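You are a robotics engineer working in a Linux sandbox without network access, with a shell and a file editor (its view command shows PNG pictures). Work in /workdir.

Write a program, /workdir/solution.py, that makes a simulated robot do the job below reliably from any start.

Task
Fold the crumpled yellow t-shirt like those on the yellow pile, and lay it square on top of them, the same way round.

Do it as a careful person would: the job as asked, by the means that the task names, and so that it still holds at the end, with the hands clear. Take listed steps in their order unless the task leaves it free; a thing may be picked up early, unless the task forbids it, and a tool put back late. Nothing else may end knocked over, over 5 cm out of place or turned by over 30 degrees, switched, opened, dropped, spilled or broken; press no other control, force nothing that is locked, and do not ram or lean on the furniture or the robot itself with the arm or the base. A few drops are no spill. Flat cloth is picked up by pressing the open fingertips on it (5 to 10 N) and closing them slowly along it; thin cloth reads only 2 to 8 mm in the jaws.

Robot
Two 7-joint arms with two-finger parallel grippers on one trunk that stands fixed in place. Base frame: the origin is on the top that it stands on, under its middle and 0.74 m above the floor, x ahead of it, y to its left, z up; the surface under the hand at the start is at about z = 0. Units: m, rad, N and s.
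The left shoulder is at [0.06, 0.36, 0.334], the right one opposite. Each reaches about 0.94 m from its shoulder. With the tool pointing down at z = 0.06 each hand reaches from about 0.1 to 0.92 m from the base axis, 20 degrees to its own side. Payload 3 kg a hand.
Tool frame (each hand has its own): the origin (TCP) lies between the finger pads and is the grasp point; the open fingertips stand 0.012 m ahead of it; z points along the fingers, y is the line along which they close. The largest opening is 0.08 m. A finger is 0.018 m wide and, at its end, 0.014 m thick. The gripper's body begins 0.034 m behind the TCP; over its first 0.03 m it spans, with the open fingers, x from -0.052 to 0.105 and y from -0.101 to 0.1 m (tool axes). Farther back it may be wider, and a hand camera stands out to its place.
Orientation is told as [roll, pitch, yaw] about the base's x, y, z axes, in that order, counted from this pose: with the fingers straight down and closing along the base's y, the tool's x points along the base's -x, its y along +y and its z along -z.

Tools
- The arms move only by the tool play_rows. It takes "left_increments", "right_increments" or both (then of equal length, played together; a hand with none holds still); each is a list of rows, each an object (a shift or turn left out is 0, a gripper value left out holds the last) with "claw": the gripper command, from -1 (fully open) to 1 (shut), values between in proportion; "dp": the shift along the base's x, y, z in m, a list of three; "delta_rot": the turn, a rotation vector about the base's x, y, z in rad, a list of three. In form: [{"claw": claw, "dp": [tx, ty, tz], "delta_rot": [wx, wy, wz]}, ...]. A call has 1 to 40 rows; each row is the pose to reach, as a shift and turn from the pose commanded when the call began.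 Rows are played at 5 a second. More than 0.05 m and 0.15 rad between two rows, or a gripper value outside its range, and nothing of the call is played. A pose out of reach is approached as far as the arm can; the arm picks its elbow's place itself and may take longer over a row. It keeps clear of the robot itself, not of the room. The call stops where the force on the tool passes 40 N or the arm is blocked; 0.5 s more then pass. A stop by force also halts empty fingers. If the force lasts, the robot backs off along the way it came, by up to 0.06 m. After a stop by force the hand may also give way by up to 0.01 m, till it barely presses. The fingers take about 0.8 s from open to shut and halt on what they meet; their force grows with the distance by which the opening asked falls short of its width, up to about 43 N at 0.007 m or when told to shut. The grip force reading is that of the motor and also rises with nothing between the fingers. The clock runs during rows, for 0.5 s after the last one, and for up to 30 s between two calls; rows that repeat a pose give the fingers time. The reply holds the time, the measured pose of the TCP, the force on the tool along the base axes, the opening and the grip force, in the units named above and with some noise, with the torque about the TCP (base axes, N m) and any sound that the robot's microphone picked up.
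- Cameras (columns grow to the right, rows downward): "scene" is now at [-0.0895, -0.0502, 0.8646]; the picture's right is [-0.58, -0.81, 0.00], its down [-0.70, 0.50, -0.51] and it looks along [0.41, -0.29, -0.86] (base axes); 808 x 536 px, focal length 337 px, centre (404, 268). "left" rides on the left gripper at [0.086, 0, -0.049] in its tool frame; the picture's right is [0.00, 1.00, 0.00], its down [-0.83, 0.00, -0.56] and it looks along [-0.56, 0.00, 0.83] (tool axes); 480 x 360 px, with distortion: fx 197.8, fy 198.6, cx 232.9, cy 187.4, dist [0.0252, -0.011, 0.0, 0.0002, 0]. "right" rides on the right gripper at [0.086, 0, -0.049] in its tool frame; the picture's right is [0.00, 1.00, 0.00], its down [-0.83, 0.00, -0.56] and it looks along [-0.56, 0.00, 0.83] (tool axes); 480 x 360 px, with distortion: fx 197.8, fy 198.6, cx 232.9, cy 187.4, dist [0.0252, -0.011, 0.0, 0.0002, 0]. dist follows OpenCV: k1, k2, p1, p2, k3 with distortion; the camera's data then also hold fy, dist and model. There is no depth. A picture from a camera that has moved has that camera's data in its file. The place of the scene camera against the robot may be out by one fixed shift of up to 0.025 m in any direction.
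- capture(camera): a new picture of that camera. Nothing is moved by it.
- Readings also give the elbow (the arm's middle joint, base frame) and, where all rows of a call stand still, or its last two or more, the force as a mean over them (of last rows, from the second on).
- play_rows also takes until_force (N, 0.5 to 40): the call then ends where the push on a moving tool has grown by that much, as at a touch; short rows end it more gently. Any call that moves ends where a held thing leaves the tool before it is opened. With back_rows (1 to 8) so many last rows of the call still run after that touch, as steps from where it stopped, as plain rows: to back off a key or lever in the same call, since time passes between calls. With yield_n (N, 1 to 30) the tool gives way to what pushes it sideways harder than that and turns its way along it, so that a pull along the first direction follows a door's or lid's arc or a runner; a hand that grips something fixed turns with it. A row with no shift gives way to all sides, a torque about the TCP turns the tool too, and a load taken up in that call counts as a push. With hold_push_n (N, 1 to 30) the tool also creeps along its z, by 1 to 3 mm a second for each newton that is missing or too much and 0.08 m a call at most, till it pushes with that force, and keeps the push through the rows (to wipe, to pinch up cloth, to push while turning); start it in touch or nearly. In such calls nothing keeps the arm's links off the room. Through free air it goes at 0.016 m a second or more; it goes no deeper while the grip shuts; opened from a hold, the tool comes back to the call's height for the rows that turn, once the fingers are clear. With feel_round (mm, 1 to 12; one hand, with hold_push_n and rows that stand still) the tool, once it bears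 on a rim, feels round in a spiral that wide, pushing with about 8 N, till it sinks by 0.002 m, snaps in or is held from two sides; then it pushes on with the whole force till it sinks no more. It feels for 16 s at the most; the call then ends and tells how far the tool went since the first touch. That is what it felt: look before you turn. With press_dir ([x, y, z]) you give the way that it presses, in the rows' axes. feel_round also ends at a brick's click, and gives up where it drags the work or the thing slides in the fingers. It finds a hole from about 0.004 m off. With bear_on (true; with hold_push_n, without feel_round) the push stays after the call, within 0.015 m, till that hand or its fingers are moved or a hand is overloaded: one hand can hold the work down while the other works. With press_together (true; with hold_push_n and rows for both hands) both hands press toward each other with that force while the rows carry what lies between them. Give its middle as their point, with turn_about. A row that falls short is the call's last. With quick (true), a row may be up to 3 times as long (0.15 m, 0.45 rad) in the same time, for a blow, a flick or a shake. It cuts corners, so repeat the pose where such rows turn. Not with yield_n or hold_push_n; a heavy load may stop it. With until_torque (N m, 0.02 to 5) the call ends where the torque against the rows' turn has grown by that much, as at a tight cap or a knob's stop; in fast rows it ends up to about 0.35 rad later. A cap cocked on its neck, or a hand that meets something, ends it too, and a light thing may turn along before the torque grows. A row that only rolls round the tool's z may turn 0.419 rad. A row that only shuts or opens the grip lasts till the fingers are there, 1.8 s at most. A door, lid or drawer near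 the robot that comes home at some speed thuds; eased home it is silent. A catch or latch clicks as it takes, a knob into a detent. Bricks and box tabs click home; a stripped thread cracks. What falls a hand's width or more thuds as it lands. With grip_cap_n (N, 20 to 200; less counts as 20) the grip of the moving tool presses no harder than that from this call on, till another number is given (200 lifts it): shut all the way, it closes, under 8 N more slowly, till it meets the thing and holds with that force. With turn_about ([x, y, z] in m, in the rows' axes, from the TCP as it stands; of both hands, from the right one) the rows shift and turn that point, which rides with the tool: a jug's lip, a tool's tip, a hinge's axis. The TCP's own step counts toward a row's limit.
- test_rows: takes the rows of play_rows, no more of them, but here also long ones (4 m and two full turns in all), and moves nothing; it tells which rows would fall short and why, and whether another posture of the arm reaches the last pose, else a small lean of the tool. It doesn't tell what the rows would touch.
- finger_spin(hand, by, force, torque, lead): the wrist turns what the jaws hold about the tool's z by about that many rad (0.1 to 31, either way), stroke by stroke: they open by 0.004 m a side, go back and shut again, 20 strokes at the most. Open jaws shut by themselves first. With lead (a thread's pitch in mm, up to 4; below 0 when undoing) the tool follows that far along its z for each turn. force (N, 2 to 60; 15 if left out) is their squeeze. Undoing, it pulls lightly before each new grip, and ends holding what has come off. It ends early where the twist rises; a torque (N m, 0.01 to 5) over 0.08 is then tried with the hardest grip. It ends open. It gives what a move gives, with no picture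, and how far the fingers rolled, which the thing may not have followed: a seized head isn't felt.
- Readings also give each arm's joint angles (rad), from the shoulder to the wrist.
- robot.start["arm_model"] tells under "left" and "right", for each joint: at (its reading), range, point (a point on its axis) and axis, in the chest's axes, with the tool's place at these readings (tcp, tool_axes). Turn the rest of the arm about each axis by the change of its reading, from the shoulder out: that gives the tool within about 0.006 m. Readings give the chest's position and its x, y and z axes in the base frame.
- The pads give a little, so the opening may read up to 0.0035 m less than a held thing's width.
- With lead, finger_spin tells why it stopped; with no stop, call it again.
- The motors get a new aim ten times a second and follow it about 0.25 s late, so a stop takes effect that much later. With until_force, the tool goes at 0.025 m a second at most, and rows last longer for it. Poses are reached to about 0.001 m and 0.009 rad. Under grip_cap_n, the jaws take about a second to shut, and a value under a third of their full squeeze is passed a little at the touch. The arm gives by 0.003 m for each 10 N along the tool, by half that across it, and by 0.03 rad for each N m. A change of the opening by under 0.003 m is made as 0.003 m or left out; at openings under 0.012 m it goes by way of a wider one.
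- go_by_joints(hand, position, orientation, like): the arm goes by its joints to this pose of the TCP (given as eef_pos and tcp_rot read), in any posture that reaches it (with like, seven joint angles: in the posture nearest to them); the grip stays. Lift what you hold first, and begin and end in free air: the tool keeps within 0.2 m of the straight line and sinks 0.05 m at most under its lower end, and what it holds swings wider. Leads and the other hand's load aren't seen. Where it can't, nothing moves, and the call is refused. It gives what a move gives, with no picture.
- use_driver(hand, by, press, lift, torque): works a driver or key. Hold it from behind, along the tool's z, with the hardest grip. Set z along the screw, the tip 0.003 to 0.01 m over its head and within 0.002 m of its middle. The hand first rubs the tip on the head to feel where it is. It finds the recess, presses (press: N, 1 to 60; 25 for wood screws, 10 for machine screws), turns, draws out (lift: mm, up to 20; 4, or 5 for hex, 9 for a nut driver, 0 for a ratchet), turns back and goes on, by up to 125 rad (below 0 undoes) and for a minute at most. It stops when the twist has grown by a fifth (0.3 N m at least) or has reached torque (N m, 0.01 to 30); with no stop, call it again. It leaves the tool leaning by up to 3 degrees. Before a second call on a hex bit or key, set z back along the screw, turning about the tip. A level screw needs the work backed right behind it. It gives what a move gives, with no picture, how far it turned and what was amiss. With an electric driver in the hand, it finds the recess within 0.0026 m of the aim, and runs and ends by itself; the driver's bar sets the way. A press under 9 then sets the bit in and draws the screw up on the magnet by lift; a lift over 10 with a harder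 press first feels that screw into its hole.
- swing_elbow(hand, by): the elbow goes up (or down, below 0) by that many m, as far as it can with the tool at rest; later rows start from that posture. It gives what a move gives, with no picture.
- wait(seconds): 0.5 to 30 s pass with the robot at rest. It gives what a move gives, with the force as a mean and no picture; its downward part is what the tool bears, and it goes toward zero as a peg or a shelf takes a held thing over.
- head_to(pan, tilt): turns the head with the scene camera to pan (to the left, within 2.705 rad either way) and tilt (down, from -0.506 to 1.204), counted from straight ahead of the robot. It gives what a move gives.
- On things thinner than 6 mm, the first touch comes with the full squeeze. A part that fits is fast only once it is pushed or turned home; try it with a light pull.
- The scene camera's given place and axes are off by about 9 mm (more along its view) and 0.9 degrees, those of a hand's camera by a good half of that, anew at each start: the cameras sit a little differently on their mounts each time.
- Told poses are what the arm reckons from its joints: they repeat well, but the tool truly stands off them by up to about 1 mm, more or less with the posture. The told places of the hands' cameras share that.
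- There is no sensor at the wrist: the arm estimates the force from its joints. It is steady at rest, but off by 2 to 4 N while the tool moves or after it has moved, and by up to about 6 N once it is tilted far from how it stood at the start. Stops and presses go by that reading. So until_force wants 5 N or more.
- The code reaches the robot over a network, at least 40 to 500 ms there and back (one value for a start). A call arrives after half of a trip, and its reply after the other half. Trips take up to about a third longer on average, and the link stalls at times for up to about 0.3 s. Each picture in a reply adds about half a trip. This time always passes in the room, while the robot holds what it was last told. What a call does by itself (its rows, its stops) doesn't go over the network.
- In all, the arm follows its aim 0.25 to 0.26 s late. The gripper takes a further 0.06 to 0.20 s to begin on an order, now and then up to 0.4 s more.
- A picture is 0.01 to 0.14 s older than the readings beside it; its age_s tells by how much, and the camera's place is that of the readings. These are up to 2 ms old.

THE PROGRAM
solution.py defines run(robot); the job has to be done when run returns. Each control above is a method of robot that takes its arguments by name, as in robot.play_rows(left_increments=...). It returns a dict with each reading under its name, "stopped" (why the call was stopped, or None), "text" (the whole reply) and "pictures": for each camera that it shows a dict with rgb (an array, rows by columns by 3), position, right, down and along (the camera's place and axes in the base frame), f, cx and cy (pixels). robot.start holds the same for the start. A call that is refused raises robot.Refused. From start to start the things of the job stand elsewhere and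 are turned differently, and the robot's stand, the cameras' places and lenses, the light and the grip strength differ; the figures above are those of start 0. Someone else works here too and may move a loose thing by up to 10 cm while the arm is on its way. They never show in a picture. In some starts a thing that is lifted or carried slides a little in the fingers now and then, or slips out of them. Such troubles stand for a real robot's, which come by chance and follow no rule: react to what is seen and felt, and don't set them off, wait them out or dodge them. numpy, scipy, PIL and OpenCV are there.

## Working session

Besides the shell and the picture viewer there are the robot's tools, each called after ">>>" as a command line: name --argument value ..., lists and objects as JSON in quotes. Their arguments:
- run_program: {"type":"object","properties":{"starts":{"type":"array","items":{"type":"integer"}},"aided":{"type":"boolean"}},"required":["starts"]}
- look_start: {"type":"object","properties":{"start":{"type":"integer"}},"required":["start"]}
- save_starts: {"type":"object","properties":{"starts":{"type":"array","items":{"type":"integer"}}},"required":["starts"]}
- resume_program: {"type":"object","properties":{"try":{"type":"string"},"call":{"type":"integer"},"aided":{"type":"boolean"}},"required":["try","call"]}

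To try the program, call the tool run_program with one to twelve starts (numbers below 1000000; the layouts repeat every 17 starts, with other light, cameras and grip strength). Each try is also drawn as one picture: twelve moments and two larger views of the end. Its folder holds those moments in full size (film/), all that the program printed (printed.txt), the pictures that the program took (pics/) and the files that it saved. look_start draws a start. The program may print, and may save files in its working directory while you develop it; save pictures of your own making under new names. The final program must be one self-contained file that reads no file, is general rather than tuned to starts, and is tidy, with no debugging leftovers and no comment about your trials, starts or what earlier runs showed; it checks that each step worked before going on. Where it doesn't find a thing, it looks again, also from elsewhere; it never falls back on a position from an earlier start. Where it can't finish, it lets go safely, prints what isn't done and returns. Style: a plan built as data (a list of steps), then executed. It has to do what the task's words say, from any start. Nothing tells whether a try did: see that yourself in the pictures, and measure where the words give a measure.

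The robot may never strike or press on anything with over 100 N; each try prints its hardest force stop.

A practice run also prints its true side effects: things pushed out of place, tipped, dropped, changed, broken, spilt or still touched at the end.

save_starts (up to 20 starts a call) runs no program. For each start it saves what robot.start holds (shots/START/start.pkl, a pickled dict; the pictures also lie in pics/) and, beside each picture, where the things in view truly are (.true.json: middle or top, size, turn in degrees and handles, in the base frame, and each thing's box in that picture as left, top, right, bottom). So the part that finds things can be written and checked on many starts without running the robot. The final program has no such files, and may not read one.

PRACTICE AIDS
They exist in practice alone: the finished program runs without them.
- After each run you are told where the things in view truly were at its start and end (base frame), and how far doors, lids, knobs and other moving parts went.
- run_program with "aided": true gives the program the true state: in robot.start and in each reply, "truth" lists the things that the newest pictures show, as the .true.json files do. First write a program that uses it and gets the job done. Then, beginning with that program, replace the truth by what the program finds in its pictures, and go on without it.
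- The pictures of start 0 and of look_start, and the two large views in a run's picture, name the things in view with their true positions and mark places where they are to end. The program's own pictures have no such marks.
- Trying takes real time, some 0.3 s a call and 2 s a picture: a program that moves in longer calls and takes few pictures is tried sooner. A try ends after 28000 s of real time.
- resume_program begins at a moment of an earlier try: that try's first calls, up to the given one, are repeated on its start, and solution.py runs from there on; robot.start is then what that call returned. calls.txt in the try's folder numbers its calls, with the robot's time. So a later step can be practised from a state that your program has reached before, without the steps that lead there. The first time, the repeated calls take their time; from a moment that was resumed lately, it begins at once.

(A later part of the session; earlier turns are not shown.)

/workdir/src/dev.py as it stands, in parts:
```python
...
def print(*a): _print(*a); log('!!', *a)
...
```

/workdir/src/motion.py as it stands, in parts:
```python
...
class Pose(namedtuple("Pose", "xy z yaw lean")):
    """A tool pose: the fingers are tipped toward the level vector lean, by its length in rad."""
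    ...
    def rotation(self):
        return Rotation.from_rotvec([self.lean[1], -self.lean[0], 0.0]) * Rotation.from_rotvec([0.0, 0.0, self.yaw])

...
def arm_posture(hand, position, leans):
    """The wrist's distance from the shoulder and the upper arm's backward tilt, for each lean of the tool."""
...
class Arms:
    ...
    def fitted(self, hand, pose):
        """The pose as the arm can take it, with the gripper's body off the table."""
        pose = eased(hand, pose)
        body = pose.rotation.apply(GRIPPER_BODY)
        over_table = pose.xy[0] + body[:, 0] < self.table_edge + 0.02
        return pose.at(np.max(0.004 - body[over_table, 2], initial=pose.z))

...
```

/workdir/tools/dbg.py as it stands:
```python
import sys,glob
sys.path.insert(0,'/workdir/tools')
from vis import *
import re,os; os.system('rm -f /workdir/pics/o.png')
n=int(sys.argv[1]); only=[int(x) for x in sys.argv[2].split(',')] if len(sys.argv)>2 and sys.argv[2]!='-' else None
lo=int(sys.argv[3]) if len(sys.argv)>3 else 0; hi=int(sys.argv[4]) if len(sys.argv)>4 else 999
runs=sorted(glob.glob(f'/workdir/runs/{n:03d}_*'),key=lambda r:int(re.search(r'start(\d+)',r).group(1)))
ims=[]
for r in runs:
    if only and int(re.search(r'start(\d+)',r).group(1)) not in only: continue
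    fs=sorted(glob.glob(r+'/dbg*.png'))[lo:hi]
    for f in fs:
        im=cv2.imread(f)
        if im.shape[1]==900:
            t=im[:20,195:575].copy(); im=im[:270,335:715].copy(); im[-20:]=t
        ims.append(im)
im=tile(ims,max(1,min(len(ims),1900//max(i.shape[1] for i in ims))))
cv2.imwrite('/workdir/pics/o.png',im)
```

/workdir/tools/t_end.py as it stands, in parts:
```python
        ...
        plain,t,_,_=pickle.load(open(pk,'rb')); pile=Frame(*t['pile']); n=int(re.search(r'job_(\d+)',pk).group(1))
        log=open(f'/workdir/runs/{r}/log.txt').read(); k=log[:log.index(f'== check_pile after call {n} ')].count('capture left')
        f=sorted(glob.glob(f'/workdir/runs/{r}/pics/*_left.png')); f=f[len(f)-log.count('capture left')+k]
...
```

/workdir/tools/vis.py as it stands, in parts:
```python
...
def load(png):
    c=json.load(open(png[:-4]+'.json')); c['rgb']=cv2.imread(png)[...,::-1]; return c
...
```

>>> run_program --starts '[51,53,50,39,37,43]'

```text
start 51: the program ran to its end; ended at 996 s after 386 calls; force stops 9, the hardest at 40 N; side effects: none; picture: runs/045_start51/film.png
truly, at the start (base frame, m): yellow t-shirt middle [0.245, -0.162, 0.026], its own corners (two of the hem, then the upper outer ends) [[0.227, -0.155, 0.001], [0.26, -0.213, 0.001], [0.281, -0.25, 0.005], [0.181, -0.087, 0.001]], the middle of its top edge [0.243, -0.277, 0.001], 24% lying open
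truly, at the end (base frame, m): yellow t-shirt middle [0.262, 0.184, 0.052], its own corners (two of the hem, then the upper outer ends) [[0.148, 0.162, 0.059], [0.142, 0.232, 0.053], [0.247, 0.124, 0.052], [0.249, 0.226, 0.061]], the middle of its top edge [0.165, 0.188, 0.048], 28% lying open; folded yellow t-shirt middle [0.266, 0.201, 0.031], turned 90.0 degrees; folded yellow t-shirt middle [0.25, 0.216, 0.01], turned 86.0 degrees
Couldn't fold in the first side: the first fold doesn't come out straight
Couldn't fold the hem up to the shoulders: a hand fell short
Couldn't check the side folds: the shirt has come unfolded
Couldn't put the pile back in its place: the pile doesn't go where it is pushed
Couldn't put the pile back in its place: the pile doesn't go where it is pushed
Couldn't put the pile back in its place: the pile doesn't go where it is pushed
Couldn't put the pile back in its place: the pile doesn't go where it is pushed
undone ['put the pile back in its place', 'clear the hands']

start 53: the program ran to its end; ended at 302 s after 131 calls; force stops 1, the hardest at 40 N; side effects: none; picture: runs/045_start53/film.png
truly, at the start (base frame, m): yellow t-shirt middle [0.286, 0.19, 0.026], its own corners (two of the hem, then the upper outer ends) [[0.269, 0.198, 0.001], [0.299, 0.139, 0.001], [0.318, 0.101, 0.005], [0.225, 0.268, 0.001]], the middle of its top edge [0.279, 0.076, 0.001], 24% lying open; folded yellow t-shirt middle [0.305, 0.605, 0.031], turned 91.0 degrees; folded yellow t-shirt middle [0.295, 0.601, 0.01], turned 89.0 degrees
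truly, at the end (base frame, m): yellow t-shirt middle [0.31, 0.608, 0.053], its own corners (two of the hem, then the upper outer ends) [[0.193, 0.54, 0.056], [0.198, 0.632, 0.057], [0.301, 0.557, 0.051], [0.296, 0.648, 0.055]], the middle of its top edge [0.213, 0.603, 0.047], 29% lying open; folded yellow t-shirt middle [0.301, 0.609, 0.031], turned 93.0 degrees; folded yellow t-shirt middle [0.29, 0.603, 0.01], turned 90.0 degrees
undone []

start 50: the program ran to its end; ended at 318 s after 130 calls; force stops 1, the hardest at 40 N; side effects: none; picture: runs/045_start50/film.png
truly, at the start (base frame, m): yellow t-shirt middle [0.262, 0.241, 0.026], its own corners (two of the hem, then the upper outer ends) [[0.245, 0.25, 0.001], [0.271, 0.188, 0.001], [0.288, 0.149, 0.005], [0.207, 0.323, 0.001]], the middle of its top edge [0.247, 0.127, 0.001], 24% lying open; folded yellow t-shirt middle [0.305, 0.655, 0.031], turned 91.0 degrees; folded yellow t-shirt middle [0.295, 0.651, 0.01], turned 89.0 degrees
truly, at the end (base frame, m): yellow t-shirt middle [0.303, 0.658, 0.053], its own corners (two of the hem, then the upper outer ends) [[0.182, 0.599, 0.052], [0.194, 0.685, 0.056], [0.298, 0.601, 0.051], [0.29, 0.703, 0.056]], the middle of its top edge [0.21, 0.647, 0.052], 29% lying open; folded yellow t-shirt middle [0.301, 0.66, 0.031], turned 92.0 degrees; folded yellow t-shirt middle [0.291, 0.655, 0.01], turned 89.0 degrees
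undone []

start 39: the program ran to its end; ended at 535 s after 206 calls; force stops 3, the hardest at 40 N; side effects: none; picture: runs/045_start39/film.png
truly, at the start (base frame, m): yellow t-shirt middle [0.249, 0.113, 0.026], its own corners (two of the hem, then the upper outer ends) [[0.233, 0.123, 0.001], [0.255, 0.06, 0.001], [0.27, 0.021, 0.005], [0.198, 0.198, 0.001]], the middle of its top edge [0.228, 0.0, 0.001], 24% lying open; folded yellow t-shirt middle [0.305, 0.455, 0.031], turned 91.0 degrees; folded yellow t-shirt middle [0.295, 0.451, 0.01], turned 89.0 degrees
truly, at the end (base frame, m): yellow t-shirt middle [0.315, 0.453, 0.055], its own corners (two of the hem, then the upper outer ends) [[0.212, 0.438, 0.059], [0.202, 0.514, 0.05], [0.323, 0.407, 0.05], [0.292, 0.483, 0.06]], the middle of its top edge [0.218, 0.465, 0.059], 27% lying open; folded yellow t-shirt middle [0.305, 0.455, 0.031], turned 91.0 degrees; folded yellow t-shirt middle [0.295, 0.451, 0.01], turned 89.0 degrees
Couldn't fold in the first side: the first fold doesn't come out straight
undone []

start 37: the program ran to its end; ended at 558 s after 202 calls; force stops 4, the hardest at 40 N; side effects: none; picture: runs/045_start37/film.png
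truly, at the start (base frame, m): yellow t-shirt middle [0.182, 0.085, 0.026], its own corners (two of the hem, then the upper outer ends) [[0.163, 0.086, 0.001], [0.213, 0.041, 0.001], [0.245, 0.014, 0.005], [0.097, 0.135, 0.001]], the middle of its top edge [0.218, -0.024, 0.001], 24% lying open; folded yellow t-shirt middle [0.305, 0.505, 0.031], turned 91.0 degrees; folded yellow t-shirt middle [0.295, 0.501, 0.01], turned 89.0 degrees
truly, at the end (base frame, m): yellow t-shirt middle [0.314, 0.501, 0.053], its own corners (two of the hem, then the upper outer ends) [[0.19, 0.454, 0.051], [0.202, 0.53, 0.054], [0.327, 0.453, 0.049], [0.31, 0.54, 0.055]], the middle of its top edge [0.218, 0.497, 0.049], 29% lying open; folded yellow t-shirt middle [0.305, 0.505, 0.031], turned 91.0 degrees; folded yellow t-shirt middle [0.295, 0.501, 0.01], turned 89.0 degrees
Couldn't fold in the first side: an edge of the shirt isn't where it should be
undone []

start 43: the program ran to its end; ended at 296 s after 117 calls; force stops 0; side effects: none; picture: runs/045_start43/film.png
truly, at the start (base frame, m): yellow t-shirt middle [0.285, -0.027, 0.026], its own corners (two of the hem, then the upper outer ends) [[0.267, -0.025, 0.001], [0.313, -0.073, 0.001], [0.342, -0.103, 0.005], [0.204, 0.03, 0.001]], the middle of its top edge [0.312, -0.139, 0.001], 24% lying open
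truly, at the end (base frame, m): yellow t-shirt middle [0.312, 0.352, 0.053], its own corners (two of the hem, then the upper outer ends) [[0.198, 0.316, 0.058], [0.199, 0.397, 0.053], [0.295, 0.303, 0.051], [0.298, 0.396, 0.062]], the middle of its top edge [0.215, 0.351, 0.048], 28% lying open; folded yellow t-shirt middle [0.305, 0.355, 0.031], turned 91.0 degrees; folded yellow t-shirt middle [0.295, 0.352, 0.01], turned 88.0 degrees
undone []
```

```bash
cd /workdir; python tools/t_end.py $(cd runs; ls -d 045_*); for r in runs/045_*; do echo $r; grep "^==\|^  >\|^!!" $r/log.txt | sed 's/ after call / /; s/ clock.*//; s/^  > //' | tr '\n' '|' | cut -c1-2600; echo; done
```

```text
045_start37 beyond pile: near 0.002 far -0.005 right 0.007 left 0.007 own 0.217 x 0.199 stray 0.005 print [ 0.011 -0.003] 3.5
045_start39 beyond pile: near -0.003 far -0.001 right 0.008 left 0.010 own 0.211 x 0.200 stray 0.007 print [0.007 0.007] -4.4
045_start43 beyond pile: near -0.002 far -0.010 right 0.006 left 0.009 own 0.210 x 0.195 stray 0.006 print [ 0.006 -0.001] 0.9
045_start50 beyond pile: near 0.006 far -0.004 right 0.009 left 0.008 own 0.224 x 0.200 stray 0.006 print [0.003 0.   ] 4.8
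045_start51 beyond pile: near 0.013 far -0.003 right 0.007 left 0.003 own 0.229 x 0.191 stray 0.007 print [ 0.002 -0.001] 1.4
045_start53 beyond pile: near -0.002 far -0.005 right 0.006 left 0.006 own 0.215 x 0.197 stray 0.005 print [0.007 0.004] 1.2
runs/045_start37
== survey 0|agreeing 764|== find_pile 5|[0.304 0.5  ] 1.3 sea 3.5|== take_off_pile 11|== make_room 11|== open_out 14|e0.0025|e0.0033|== lay_flat 47|e0.0153|== fold_first_side 55|e0.0046|e0.0040|[-0.028 -0.021 -0.029 -0.007] bow 0.004 oh 0.012|e0.0045|e0.0043|!! Couldn't fold in the first side: an edge of the shirt isn't where it should be|== open_out 100|e0.0033|e0.0059|== lay_flat 131|e0.0146|== fold_first_side 140|e0.0026|e0.0016|[-0.     0.006  0.004 -0.001] bow 0.002 oh 0.022|== fold_second_side 158|== check_strip 168|0.427x0.186 +0.009 -0.012 87.8|== shift_strip 168|== fold_hem 168|== check_bundle 177|0.209x0.196 +0.011 -0.009 -91.3|== slide_to_edge 177|0.209x0.189 +0.002 -0.006 -0.7|== fetch_pile 183|[0.305 0.5  ] 1.5 sea 3.1|== lay_on_pile 187|0.209x0.189 +0.002 -0.006 -0.6|== smooth_collar 194|== check_pile 198|[0.315 0.497] 1.7 sea 6.6|== return_pile 199|== clear_hands 199|!! undone []|

runs/045_start39
== survey 0|agreeing 536|== find_pile 5|[0.303 0.453] 1.5 sea 3.5|== take_off_pile 11|== make_room 11|== open_out 13|e0.0034|e0.0028|== lay_flat 46|e0.0067|== fold_first_side 54|e0.0021|e0.0020|[ 0.008  0.012  0.009 -0.001] bow 0.004 oh 0.016|e0.0022|e0.0022|[-0.013 -0.003 -0.001 -0.003] bow 0.005 oh 0.014|e0.0030|!! Couldn't fold in the first side: the first fold doesn't come out straight|== open_out 110|e0.0039|e0.0020|== lay_flat 141|e0.0058|== fold_first_side 151|e0.0014|[-0.01  -0.003  0.003  0.007] bow 0.003 oh 0.014|== fold_second_side 160|== check_strip 171|0.427x0.185 +0.011 -0.010 89.2|==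 shift_strip 171|== fold_hem 171|== check_bundle 180|0.210x0.195 +0.011 -0.012 -91.5|== slide_to_edge 180|0.210x0.190 +0.003 -0.007 -2.4|== fetch_pile 186|[0.303 0.453] 1.6 sea 3.4|== lay_on_pile 190|0.210x0.190 +0.003 -0.007 -2.4|== smooth_collar 197|== check_pile 201|[0.309 0.46 ] 3.6 sea -1.0|== return_pile 202|== clear_hands 202|!! undone []|

runs/045_start43
== survey 0|agreeing 429|== find_pile 5|[0.304 0.352] 1.3 sea 1.1|== take_off_pile 11|== make_room 11|== open_out 13|e0.0124|e0.0027|== lay_flat 46|e0.0071|== fold_first_side 54|e0.0022|e0.0022|[-0.004 -0.    -0.002 -0.004] bow 0.004 oh 0.024|== fold_second_side 74|== check_strip 84|0.430x0.187 +0.010 -0.009 88.8|== shift_strip 84|== fold_hem 84|== check_bundle 93|0.211x0.189 +0.011 -0.010 -92.3|== slide_to_edge 93|0.211x0.184 +0.004 -0.010 -1.6|== fetch_pile 99|[0.304 0.353] 0.5 sea 2.1|== lay_on_pile 103|0.211x0.184 +0.004 -0.010 -1.6|== smooth_collar 110|== check_pile 114|[0.31  0.353] -0.3 sea 3.0|== return_pile 115|== clear_hands 115|!! undone []|

runs/045_start50
== survey 0|agreeing 649|== find_pile 5|[0.301 0.655] 0.9 sea 6.3|== take_off_pile 11|== make_room 11|== open_out 14|e0.0087|e0.0033|== lay_flat 46|e0.0062|== fold_first_side 55|e0.0019|e0.0020|[-0.002  0.006  0.004  0.   ] bow 0.003 oh 0.024|== fold_second_side 75|== check_strip 85|0.431x0.184 +0.009 -0.012 87.9|== shift_strip 85|== fold_hem 85|== check_bundle 94|0.214x0.197 +0.010 -0.014 -92.6|== slide_to_edge 94|0.214x0.191 +0.002 -0.007 -0.7|== fetch_pile 100|[0.302 0.653] 1.5 sea 3.1|[0.305 0.505] 4.5 sea 6.2|== lay_on_pile 108|0.214x0.191 +0.001 -0.007 -0.6|== smooth_collar 115|== check_pile 119|[0.308 0.505] 4.3 sea 10.9|== return_pile 120|[0.308 0.505] 4.2 sea 11.1|[0.3  0.66] 2.3 sea 8.4|== clear_hands 126|!! undone []|

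runs/045_start51
== survey 0|agreeing 287|== find_pile 5|[0.253 0.202] -0.1 sea -2.4|== take_off_pile 11|== make_room 11|[0.273 0.369] 4.4 sea 5.3|== open_out 18|e0.0050|e0.0059|== lay_flat 49|e0.0063|== fold_first_side 57|e0.0018|e0.0017|[ 0.006  0.005  0.004 -0.001] bow 0.002 oh 0.006|e0.0026|e0.0015|[-0.001  0.001  0.004 -0.005] bow 0.004 oh -0.002|e0.0017|!! Couldn't fold in the first side: the first fold doesn't come out straight|== open_out 108|e0.0020|== lay_flat 122|e0.0094|== fold_first_side 130|e0.0057|e0.0025|e0.0015|[-0.002 -0.     0.003  0.001] bow 0.002 oh 0.014|== fold_second_side 159|== check_strip 169|0.426x0.180 +0.010 -0.008 90.8|== shift_strip 169|0.420x0.182 +0.013 -0.009 100.5|== fold_hem 176|!! Couldn't fold the hem up to the shoulders: a hand fell short|== check_strip 190|!! Couldn't check the side folds: the shirt has come unfolded|== open_out 193|e0.0112|e0.0037|== lay_flat 223|e0.0075|== fold_first_side 232|e0.0018|e0.0017|[-0.006  0.002  0.004  0.003] bow 0.003 oh 0.016|== fold_second_side 251|== check_strip 261|0.427x0.179 +0.009 -0.010 92.7|== shift_strip 261|0.427x0.180 +0.009 -0.010 93.8|== fold_hem 268|== check_bundle 277|0.209x0.189 +0.010 -0.011 -87.2|== slide_to_edge 277|0.209x0.185 +0.003 -0.008 -0.6|== fetch_pile 283|[0.274 0.369] 4.3 sea 5.9|== lay_on_pile 287|0.209x0.185 +0.003 -0.006 -0.8|== smooth_collar 294|== check_pile 298|[0.276 0.368] 3.7 sea 7.3|== return_pile 299|[0.275 0.369] 3.5 sea 7.0|[0.262 0.184] -2.2 sea 3.0|[0.263 0.184] -2.2 sea 3.3|[0.263 0.185] -2.3 sea 2.5|[0.263 0.185] -2.2 sea 2.9|!! Couldn't put the pile back in its place: the pile doesn't go where it is pushed|== return_pile 322|[0.261 0.185] -1.9 sea 3.3|[0.262 0.184] -1.9 sea 3.1|[0.263 0.184] -1.8 sea 3.1|[0.263 0.184] -1.9 sea 3.1|[0.263 0.184] -2.1 sea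 3.5|!! Couldn't put the pile back in its place: the pile doesn't go where it is pushed|== return_pile 343|[0.262 0.185] -2.3 sea 3.4|[0.262 0.185] -2.3 sea 3.2|[0.263 0.184] -2.2 sea 3.7|[0.262 0.184] -2.1 sea 4.1|[0.263 0.184] -2.3 sea 3.7|!! Couldn't put the pile back in its place: the pile doesn't go where it is pushed|== return_pile 364|[0.262 0.185] -2.0 sea 3.9|[0.262 0.184] -1.7 sea 3.8|[0.263 0.185] -1.6 sea 3.0|[0.263 0.185] -2.1 sea 3.3|[0.263 0.185] -2.0 sea 2.8|!! Couldn't put the pile back in its place: the pile doesn't go where it is pushed|!! undone ['put the pile back in its place', 'clear the hands']|

runs/045_start53
== survey 0|agreeing 652|== find_pile 5|[0.304 0.604] 1.1 sea 5.4|== take_off_pile 11|== make_room 11|== open_out 14|e0.0111|e0.0029|== lay_flat 47|e0.0087|== fold_first_side 57|e0.0022|e0.0019|[-0.001 -0.001 -0.003 -0.004] bow 0.004 oh 0.026|== fold_second_side 76|== check_strip 86|0.431x0.185 +0.009 -0.010 87.7|== shift_strip 86|== fold_hem 86|== check_bundle 95|0.212x0.194 +0.010 -0.011 -93.8|== slide_to_edge 95|0.212x0.188 +0.002 -0.010 -0.7|== fetch_pile 101|[0.305 0.604] 1.5 sea 3.0|[0.306 0.504] 3.7 sea 5.2|== lay_on_pile 109|0.212x0.188 +0.004 -0.010 -0.7|== smooth_collar 116|== check_pile 120|[0.313 0.508] 3.7 sea 6.4|== return_pile 121|[0.313 0.508] 3.7 sea 6.5|[0.307 0.613] 3.3 sea 6.3|== clear_hands 127|!! undone []|
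```

View /workdir/pics/o.png

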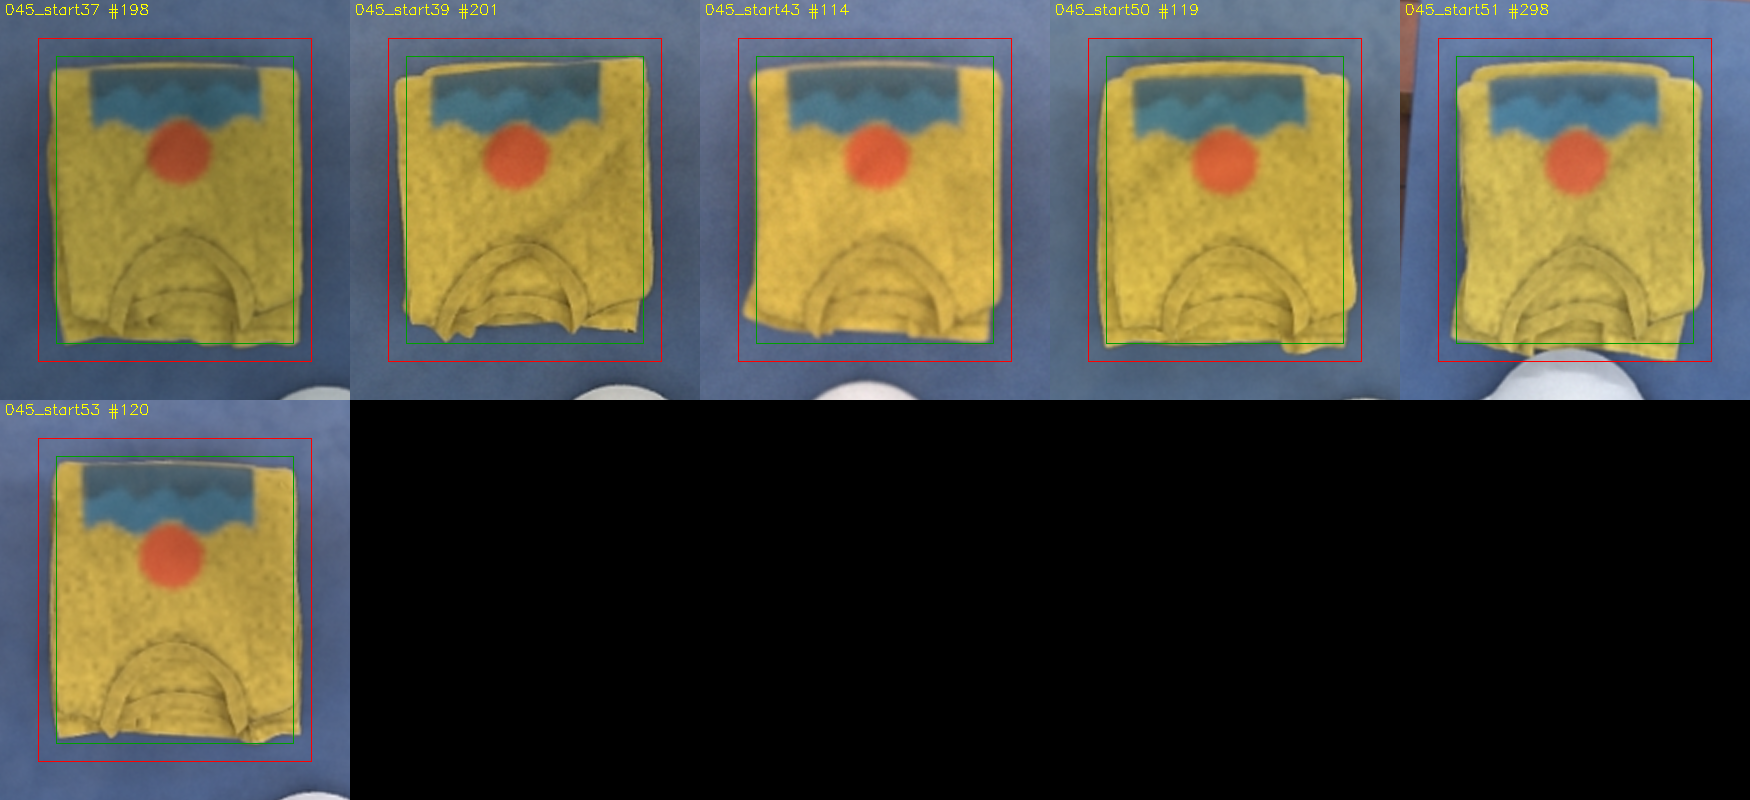

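```bash
cd /workdir && awk '/^== return_pile after call 299/{p=1} /^#318/{p=0} p' runs/045_start51/log.txt | grep -v "stops so far" | cut -c1-170; awk '/^== make_room after call 11/{p=1} /^== open_out/{p=0} p' runs/045_start51/log.txt | grep -v "stops so far" | cut -c1-170; awk '/^== return_pile/{p=1} /^== clear/{p=0} p' runs/045_start50/log.txt | grep -v "stops so far" | cut -c1-170; ls runs/045_start51/pics | tail -50 | tr '\n' ' '
```

```text
== return_pile after call 299 clock 794.8
#301 wait  real 3320 clock 796.4 
      l [0.3727, 0.3691, 0.2998] [-0.005, 0.551, -0.009] F[-3.3, -1.3, 1.4] w0.08 g0.1
        ql [0.541, -0.375, -0.531, 2.459, -0.136, 1.566, 0.126]
      r [0.3997, -0.3004, 0.2594] [0.004, -0.002, 1.572] F[-0.2, 0.4, 0.2] w0.0704 g0.0
        qr [0.279, -0.541, -0.113, 2.798, -0.072, 0.885, -1.344]
#302 capture left real 3321 clock None 
  > [0.275 0.369] 3.5 sea 7.0
#303 play_rows  real 3338 clock 800.6 
      l [0.2868, 0.4894, 0.0168] [0.0, 0.501, 1.567] F[-2.2, 0.2, -0.3] w0.0 g30.4
        ql [0.295, 0.405, -0.81, 2.782, 1.182, 0.794, -0.096]
#304 play_rows  real 3388 clock 808.9 
      l [0.2656, 0.3076, 0.0342] [0.469, 0.485, 1.687] F[-2.4, -0.3, 3.6] w0.0 g30.2
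        ql [0.724, 0.236, -0.646, 2.89, 0.988, 0.813, 0.667]
#305 play_rows  real 3392 clock 812.5 
      l [0.3536, 0.2023, 0.2998] [0.0, 0.552, -0.002] F[-3.4, -0.7, 2.2] w0.0797 g0.1
        ql [1.087, -0.375, -0.67, 2.443, 0.028, 1.489, 0.499]
#306 capture left real 3393 clock None 
  > [0.262 0.184] -2.2 sea 3.0
#307 play_rows  real 3395 clock 816.7 
      l [0.3089, 0.0639, 0.0171] [-0.002, 0.499, -1.574] F[-0.5, -0.4, 1.3] w0.0 g27.8
        ql [1.428, 0.476, -0.422, 2.443, -0.11, 0.691, -0.468]
#308 play_rows  real 3400 clock 819.0 
      l [0.3002, 0.0976, 0.0167] [-0.002, 0.499, -1.574] F[-0.9, 0.0, 0.7] w0.0 g27.3
        ql [1.428, 0.429, -0.449, 2.548, -0.154, 0.628, -0.454]
#309 play_rows  real 3406 clock 822.6 
      l [0.353, 0.2029, 0.3] [-0.002, 0.548, -0.003] F[-3.8, -2.5, 0.4] w0.08 g0.0
        ql [1.117, -0.391, -0.696, 2.447, 0.014, 1.487, 0.511]
#310 capture left real 3407 clock None 
  > [0.263 0.184] -2.2 sea 3.3
#311 play_rows  real 3409 clock 826.8 
      l [0.3101, 0.0637, 0.017] [-0.002, 0.503, -1.573] F[0.2, 0.2, -0.4] w0.0 g29.9
        ql [1.429, 0.48, -0.424, 2.438, -0.106, 0.695, -0.469]
#312 play_rows  real 3413 clock 829.1 
      l [0.301, 0.0977, 0.0168] [-0.002, 0.503, -1.573] F[-1.4, 0.5, 0.0] w0.0 g30.1
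        ql [1.454, 0.436, -0.471, 2.546, -0.131, 0.63, -0.468]
#313 play_rows  real 3419 clock 832.8 
      l [0.354, 0.2024, 0.3002] [-0.005, 0.553, -0.007] F[-1.9, -1.7, 1.0] w0.0797 g0.1
        ql [1.138, -0.391, -0.719, 2.442, 0.012, 1.491, 0.511]
#314 capture left real 3420 clock None 
  > [0.263 0.185] -2.3 sea 2.5
#315 play_rows  real 3422 clock 836.9 
      l [0.3097, 0.0648, 0.0169] [-0.005, 0.501, -1.58] F[-0.5, 0.2, 1.1] w0.0 g27.3
        ql [1.449, 0.482, -0.442, 2.443, -0.091, 0.691, -0.487]
#316 play_rows  real 3426 clock 839.0 
      l [0.3015, 0.0982, 0.017] [-0.005, 0.501, -1.578] F[-1.2, 0.4, 1.4] w0.0 g26.7
        ql [1.478, 0.443, -0.492, 2.546, -0.11, 0.628, -0.492]
#317 play_rows  real 3433 clock 842.7 
      l [0.3541, 0.2023, 0.2993] [0.002, 0.553, -0.002] F[-2.4, -2.3, 2.1] w0.0797 g0.0
        ql [1.164, -0.396, -0.742, 2.442, 0.003, 1.491, 0.525]
== make_room after call 11 clock 12.6
#13 play_rows  real 24 clock 17.1 
      l [0.2247, 0.0817, 0.0175] [0.002, 0.499, -1.567] F[0.0, 1.4, 0.9] w0.0 g19.2
        ql [0.75, 0.37, 0.311, 2.594, -0.534, 0.723, -0.003]
#14 play_rows  real 41 clock 25.6 
      l [0.2756, 0.2661, 0.0176] [-0.084, 0.497, -1.588] F[-0.7, 0.0, 0.2] w0.0 g19.3
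        ql [0.494, 0.229, 0.003, 2.885, -0.88, 0.522, -0.195]
#15 play_rows  real 47 clock 29.2 
      l [0.405, 0.3704, 0.3004] [-0.002, 0.553, -0.002] F[-2.7, -0.5, 1.7] w0.0797 g0.1
        ql [0.166, -0.223, -0.182, 2.361, -0.038, 1.555, 0.01]
#16 capture left real 48 clock None 
  > [0.273 0.369] 4.4 sea 5.3
#17 play_rows  real 51 clock 31.7 
      l [0.3997, 0.2999, 0.26] [0.0, 0.004, -1.574] F[-1.6, 0.6, 1.1] w0.0797 g0.0
        ql [0.442, -0.559, -0.279, 2.796, -0.194, 0.895, -1.248]
#18 go_by_joints  real 53 clock 33.0 
      l [0.4, 0.3002, 0.2603] [-0.002, 0.002, -1.567] F[-0.1, 0.2, 1.7] w0.0797 g0.0
        ql [0.187, -0.539, -0.014, 2.798, -0.012, 0.885, -1.384]
      r [0.3999, -0.2998, 0.26] [-0.001, 0.003, 1.567] F[0.9, 1.5, 0.7] w0.08 g0.1
        qr [0.106, -0.541, 0.073, 2.8, 0.044, 0.881, -1.426]
== return_pile after call 120 clock 294.5
#122 wait  real 1459 clock 296.1 
      l [0.4053, 0.5054, 0.2999] [-0.005, 0.553, 0.002] F[0.0, -0.6, -0.2] w0.08 g0.1
        ql [0.194, -0.173, -0.489, 2.29, -0.213, 1.546, -0.199]
      r [0.4015, -0.2997, 0.26] [0.009, -0.004, 1.576] F[1.3, 0.1, -0.7] w0.0699 g0.0
        qr [0.52, -0.56, -0.363, 2.784, -0.234, 0.909, -1.22]
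#123 capture left real 1460 clock None 
  > [0.308 0.505] 4.2 sea 11.1
#124 play_rows  real 1463 clock 300.2 
      l [0.311, 0.3846, 0.0173] [-0.204, 0.494, -1.62] F[-0.5, -3.1, -1.2] w0.0 g16.6
        ql [0.473, 0.264, -0.412, 2.873, -0.993, 0.454, -0.518]
#125 play_rows  real 1515 clock 307.5 
      l [0.3056, 0.5491, 0.0173] [-0.096, 0.497, -1.587] F[-1.2, 1.1, -0.7] w0.0 g16.9
        ql [0.265, 0.431, -0.805, 2.73, -1.836, 0.183, -0.206]
#126 play_rows  real 1518 clock 311.1 
      l [0.4027, 0.6525, 0.3] [0.0, 0.546, 0.004] F[-0.1, -2.4, -1.0] w0.0795 g0.2
        ql [0.258, 0.03, -0.846, 2.103, -0.272, 1.489, -0.501]
#127 capture left real 1519 clock None 
  > [0.3  0.66] 2.3 sea 8.4
307_scene.json 307_scene.png 311_scene.json 311_scene.png 313_left.json 313_left.png 315_scene.json 315_scene.png 328_left.json 328_left.png 330_left.json 330_left.png 334_left.json 334_left.png 338_left.json 338_left.png 342_left.json 342_left.png 347_left.json 347_left.png 353_left.json 353_left.png 357_left.json 357_left.png 361_left.json 361_left.png 366_left.json 366_left.png 370_left.json 370_left.png 375_left.json 375_left.png 379_left.json 379_left.png 383_left.json 383_left.png 388_left.json 388_left.png 392_left.json 392_left.png 397_left.json 397_left.png 401_left.json 401_left.png 405_left.json 405_left.png 409_left.json 409_left.png 414_left.json 414_left.png 
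```

View /workdir/runs/045_start51/film.png

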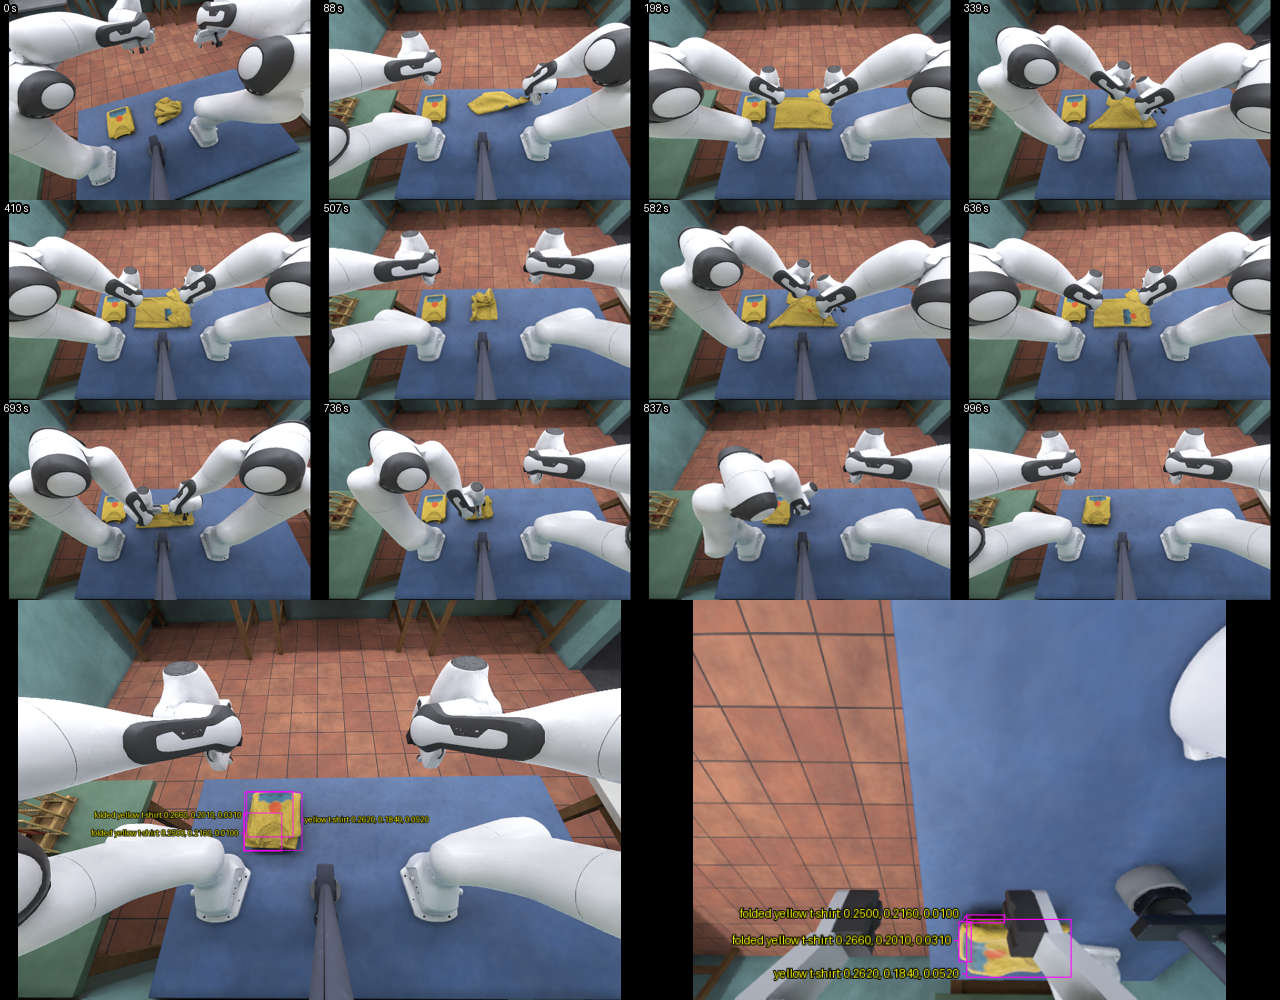

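```bash
cd /workdir && cat > /tmp/a.py <<'E'
exec(open('/workdir/src/motion.py').read())
class A(Arms):
    def __init__(s): s.table_edge=0.45
a=A()
for least in (0.245,0.225):
  LEAST_WRIST_REACH=least
  for lean in (0.5,0.6,0.7,0.8):
    t=f'least {least} lean {lean}: '
    for x,y in ((0.285,0.47),(0.28,0.40),(0.275,0.35),(0.27,0.31),(0.285,0.31)):
        p=a.fitted('left',Pose((x,y),0.0175,math.pi/2,(0,-lean))); r,tl=arm_posture('left',p.position,p.lean[None])
        lead=p.position+p.rotation.apply([-0.009,0,-0.012])
        t+=f' a{-p.lean[0]:.2f} z{p.z:.3f} tip{lead[2]:.3f} r{r[0]:.3f} |'
    print(t)
E
python /tmp/a.py; python - <<'E'
import pickle,glob
s=pickle.load(open(glob.glob('/workdir/shots/0/start.pkl')[0],'rb'))
print([j['range'] for j in s['arm_model']['left']['joints']] if 'joints' in s['arm_model']['left'] else s['arm_model']['left'])
E
grep -h "  q[lr] " runs/04[45]_*/log.txt | sed 's/.*\[//; s/\]//' | awk -F', ' '{print $4}' | sort -n | tail -5
```

```text
least 0.245 lean 0.5:  a-0.00 z0.018 tip0.011 r0.250 | a0.24 z0.018 tip0.012 r0.245 | a0.35 z0.026 tip0.020 r0.243 | a0.42 z0.032 tip0.026 r0.240 | a0.35 z0.025 tip0.019 r0.242 |
least 0.245 lean 0.6:  a-0.00 z0.018 tip0.013 r0.266 | a0.15 z0.018 tip0.013 r0.245 | a0.30 z0.025 tip0.020 r0.243 | a0.38 z0.032 tip0.028 r0.239 | a0.30 z0.025 tip0.021 r0.242 |
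least 0.245 lean 0.7:  a-0.00 z0.018 tip0.014 r0.283 | a0.06 z0.018 tip0.014 r0.245 | a0.23 z0.022 tip0.019 r0.243 | a0.33 z0.031 tip0.028 r0.239 | a0.25 z0.024 tip0.021 r0.242 |
least 0.245 lean 0.8:  a-0.00 z0.018 tip0.016 r0.300 | a-0.00 z0.018 tip0.016 r0.254 | a0.14 z0.023 tip0.021 r0.242 | a0.27 z0.030 tip0.028 r0.240 | a0.18 z0.025 tip0.023 r0.242 |
least 0.225 lean 0.5:  a-0.00 z0.018 tip0.011 r0.250 | a0.10 z0.018 tip0.011 r0.225 | a0.24 z0.018 tip0.012 r0.226 | a0.30 z0.021 tip0.015 r0.224 | a0.23 z0.018 tip0.012 r0.226 |
least 0.225 lean 0.6:  a-0.00 z0.018 tip0.013 r0.266 | a0.01 z0.018 tip0.013 r0.226 | a0.18 z0.018 tip0.013 r0.225 | a0.26 z0.021 tip0.016 r0.224 | a0.18 z0.018 tip0.013 r0.225 |
least 0.225 lean 0.7:  a-0.00 z0.018 tip0.014 r0.283 | a-0.00 z0.018 tip0.014 r0.238 | a0.10 z0.018 tip0.014 r0.225 | a0.20 z0.019 tip0.016 r0.224 | a0.12 z0.018 tip0.014 r0.225 |
least 0.225 lean 0.8:  a-0.00 z0.018 tip0.016 r0.300 | a-0.00 z0.018 tip0.016 r0.254 | a-0.00 z0.018 tip0.016 r0.227 | a0.12 z0.022 tip0.020 r0.223 | a0.04 z0.019 tip0.017 r0.225 |
{'at': [0.5524, 0.51836, 0.03962, 1.48894, -0.02164, 1.13481, 0.59655], 'range': [[-2.86234, 2.86234], [-1.72788, 1.72788], [-2.86234, 2.86234], [0.10472, 3.03687], [-2.86234, 2.86234], [-0.57596, 3.12414], [-3.64774, 2.07694]], 'point': [[0.06, 0.36, 0.0], [0.06, 0.36, 0.0], [0.1933, 0.2778, 0.2745], [0.2525, 0.2375, 0.2337], [0.5704, 0.024, 0.1463], [0.5704, 0.024, 0.1463], [0.6432, -0.0254, 0.0393]], 'axis': [[0.0, 0.0, -1.0], [0.5248, 0.8512, 0.0], [-0.4217, 0.26, -0.8686], [0.5537, 0.8325, -0.0196], [-0.7501, 0.5088, 0.4224], [0.5613, 0.8276, -0.0001], [0.0001, 0.0001, 1.0]], 'slides': [False, False, False, False, False, False, False], 'tcp': [0.6432, -0.0254, -0.0607], 'tool_axes': [[-1.0, -0.0006, 0.0001],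 [-0.0006, 1.0, -0.0001], [-0.0001, -0.0001, -1.0]]}
2.967
2.967
2.967
2.969
2.976
```

```bash
cd /workdir && python tools/dbg.py 45 37 4 19 && cp pics/o.png pics/o2.png && python tools/dbg.py 45 51 6 26
```

```text
(no output)
```

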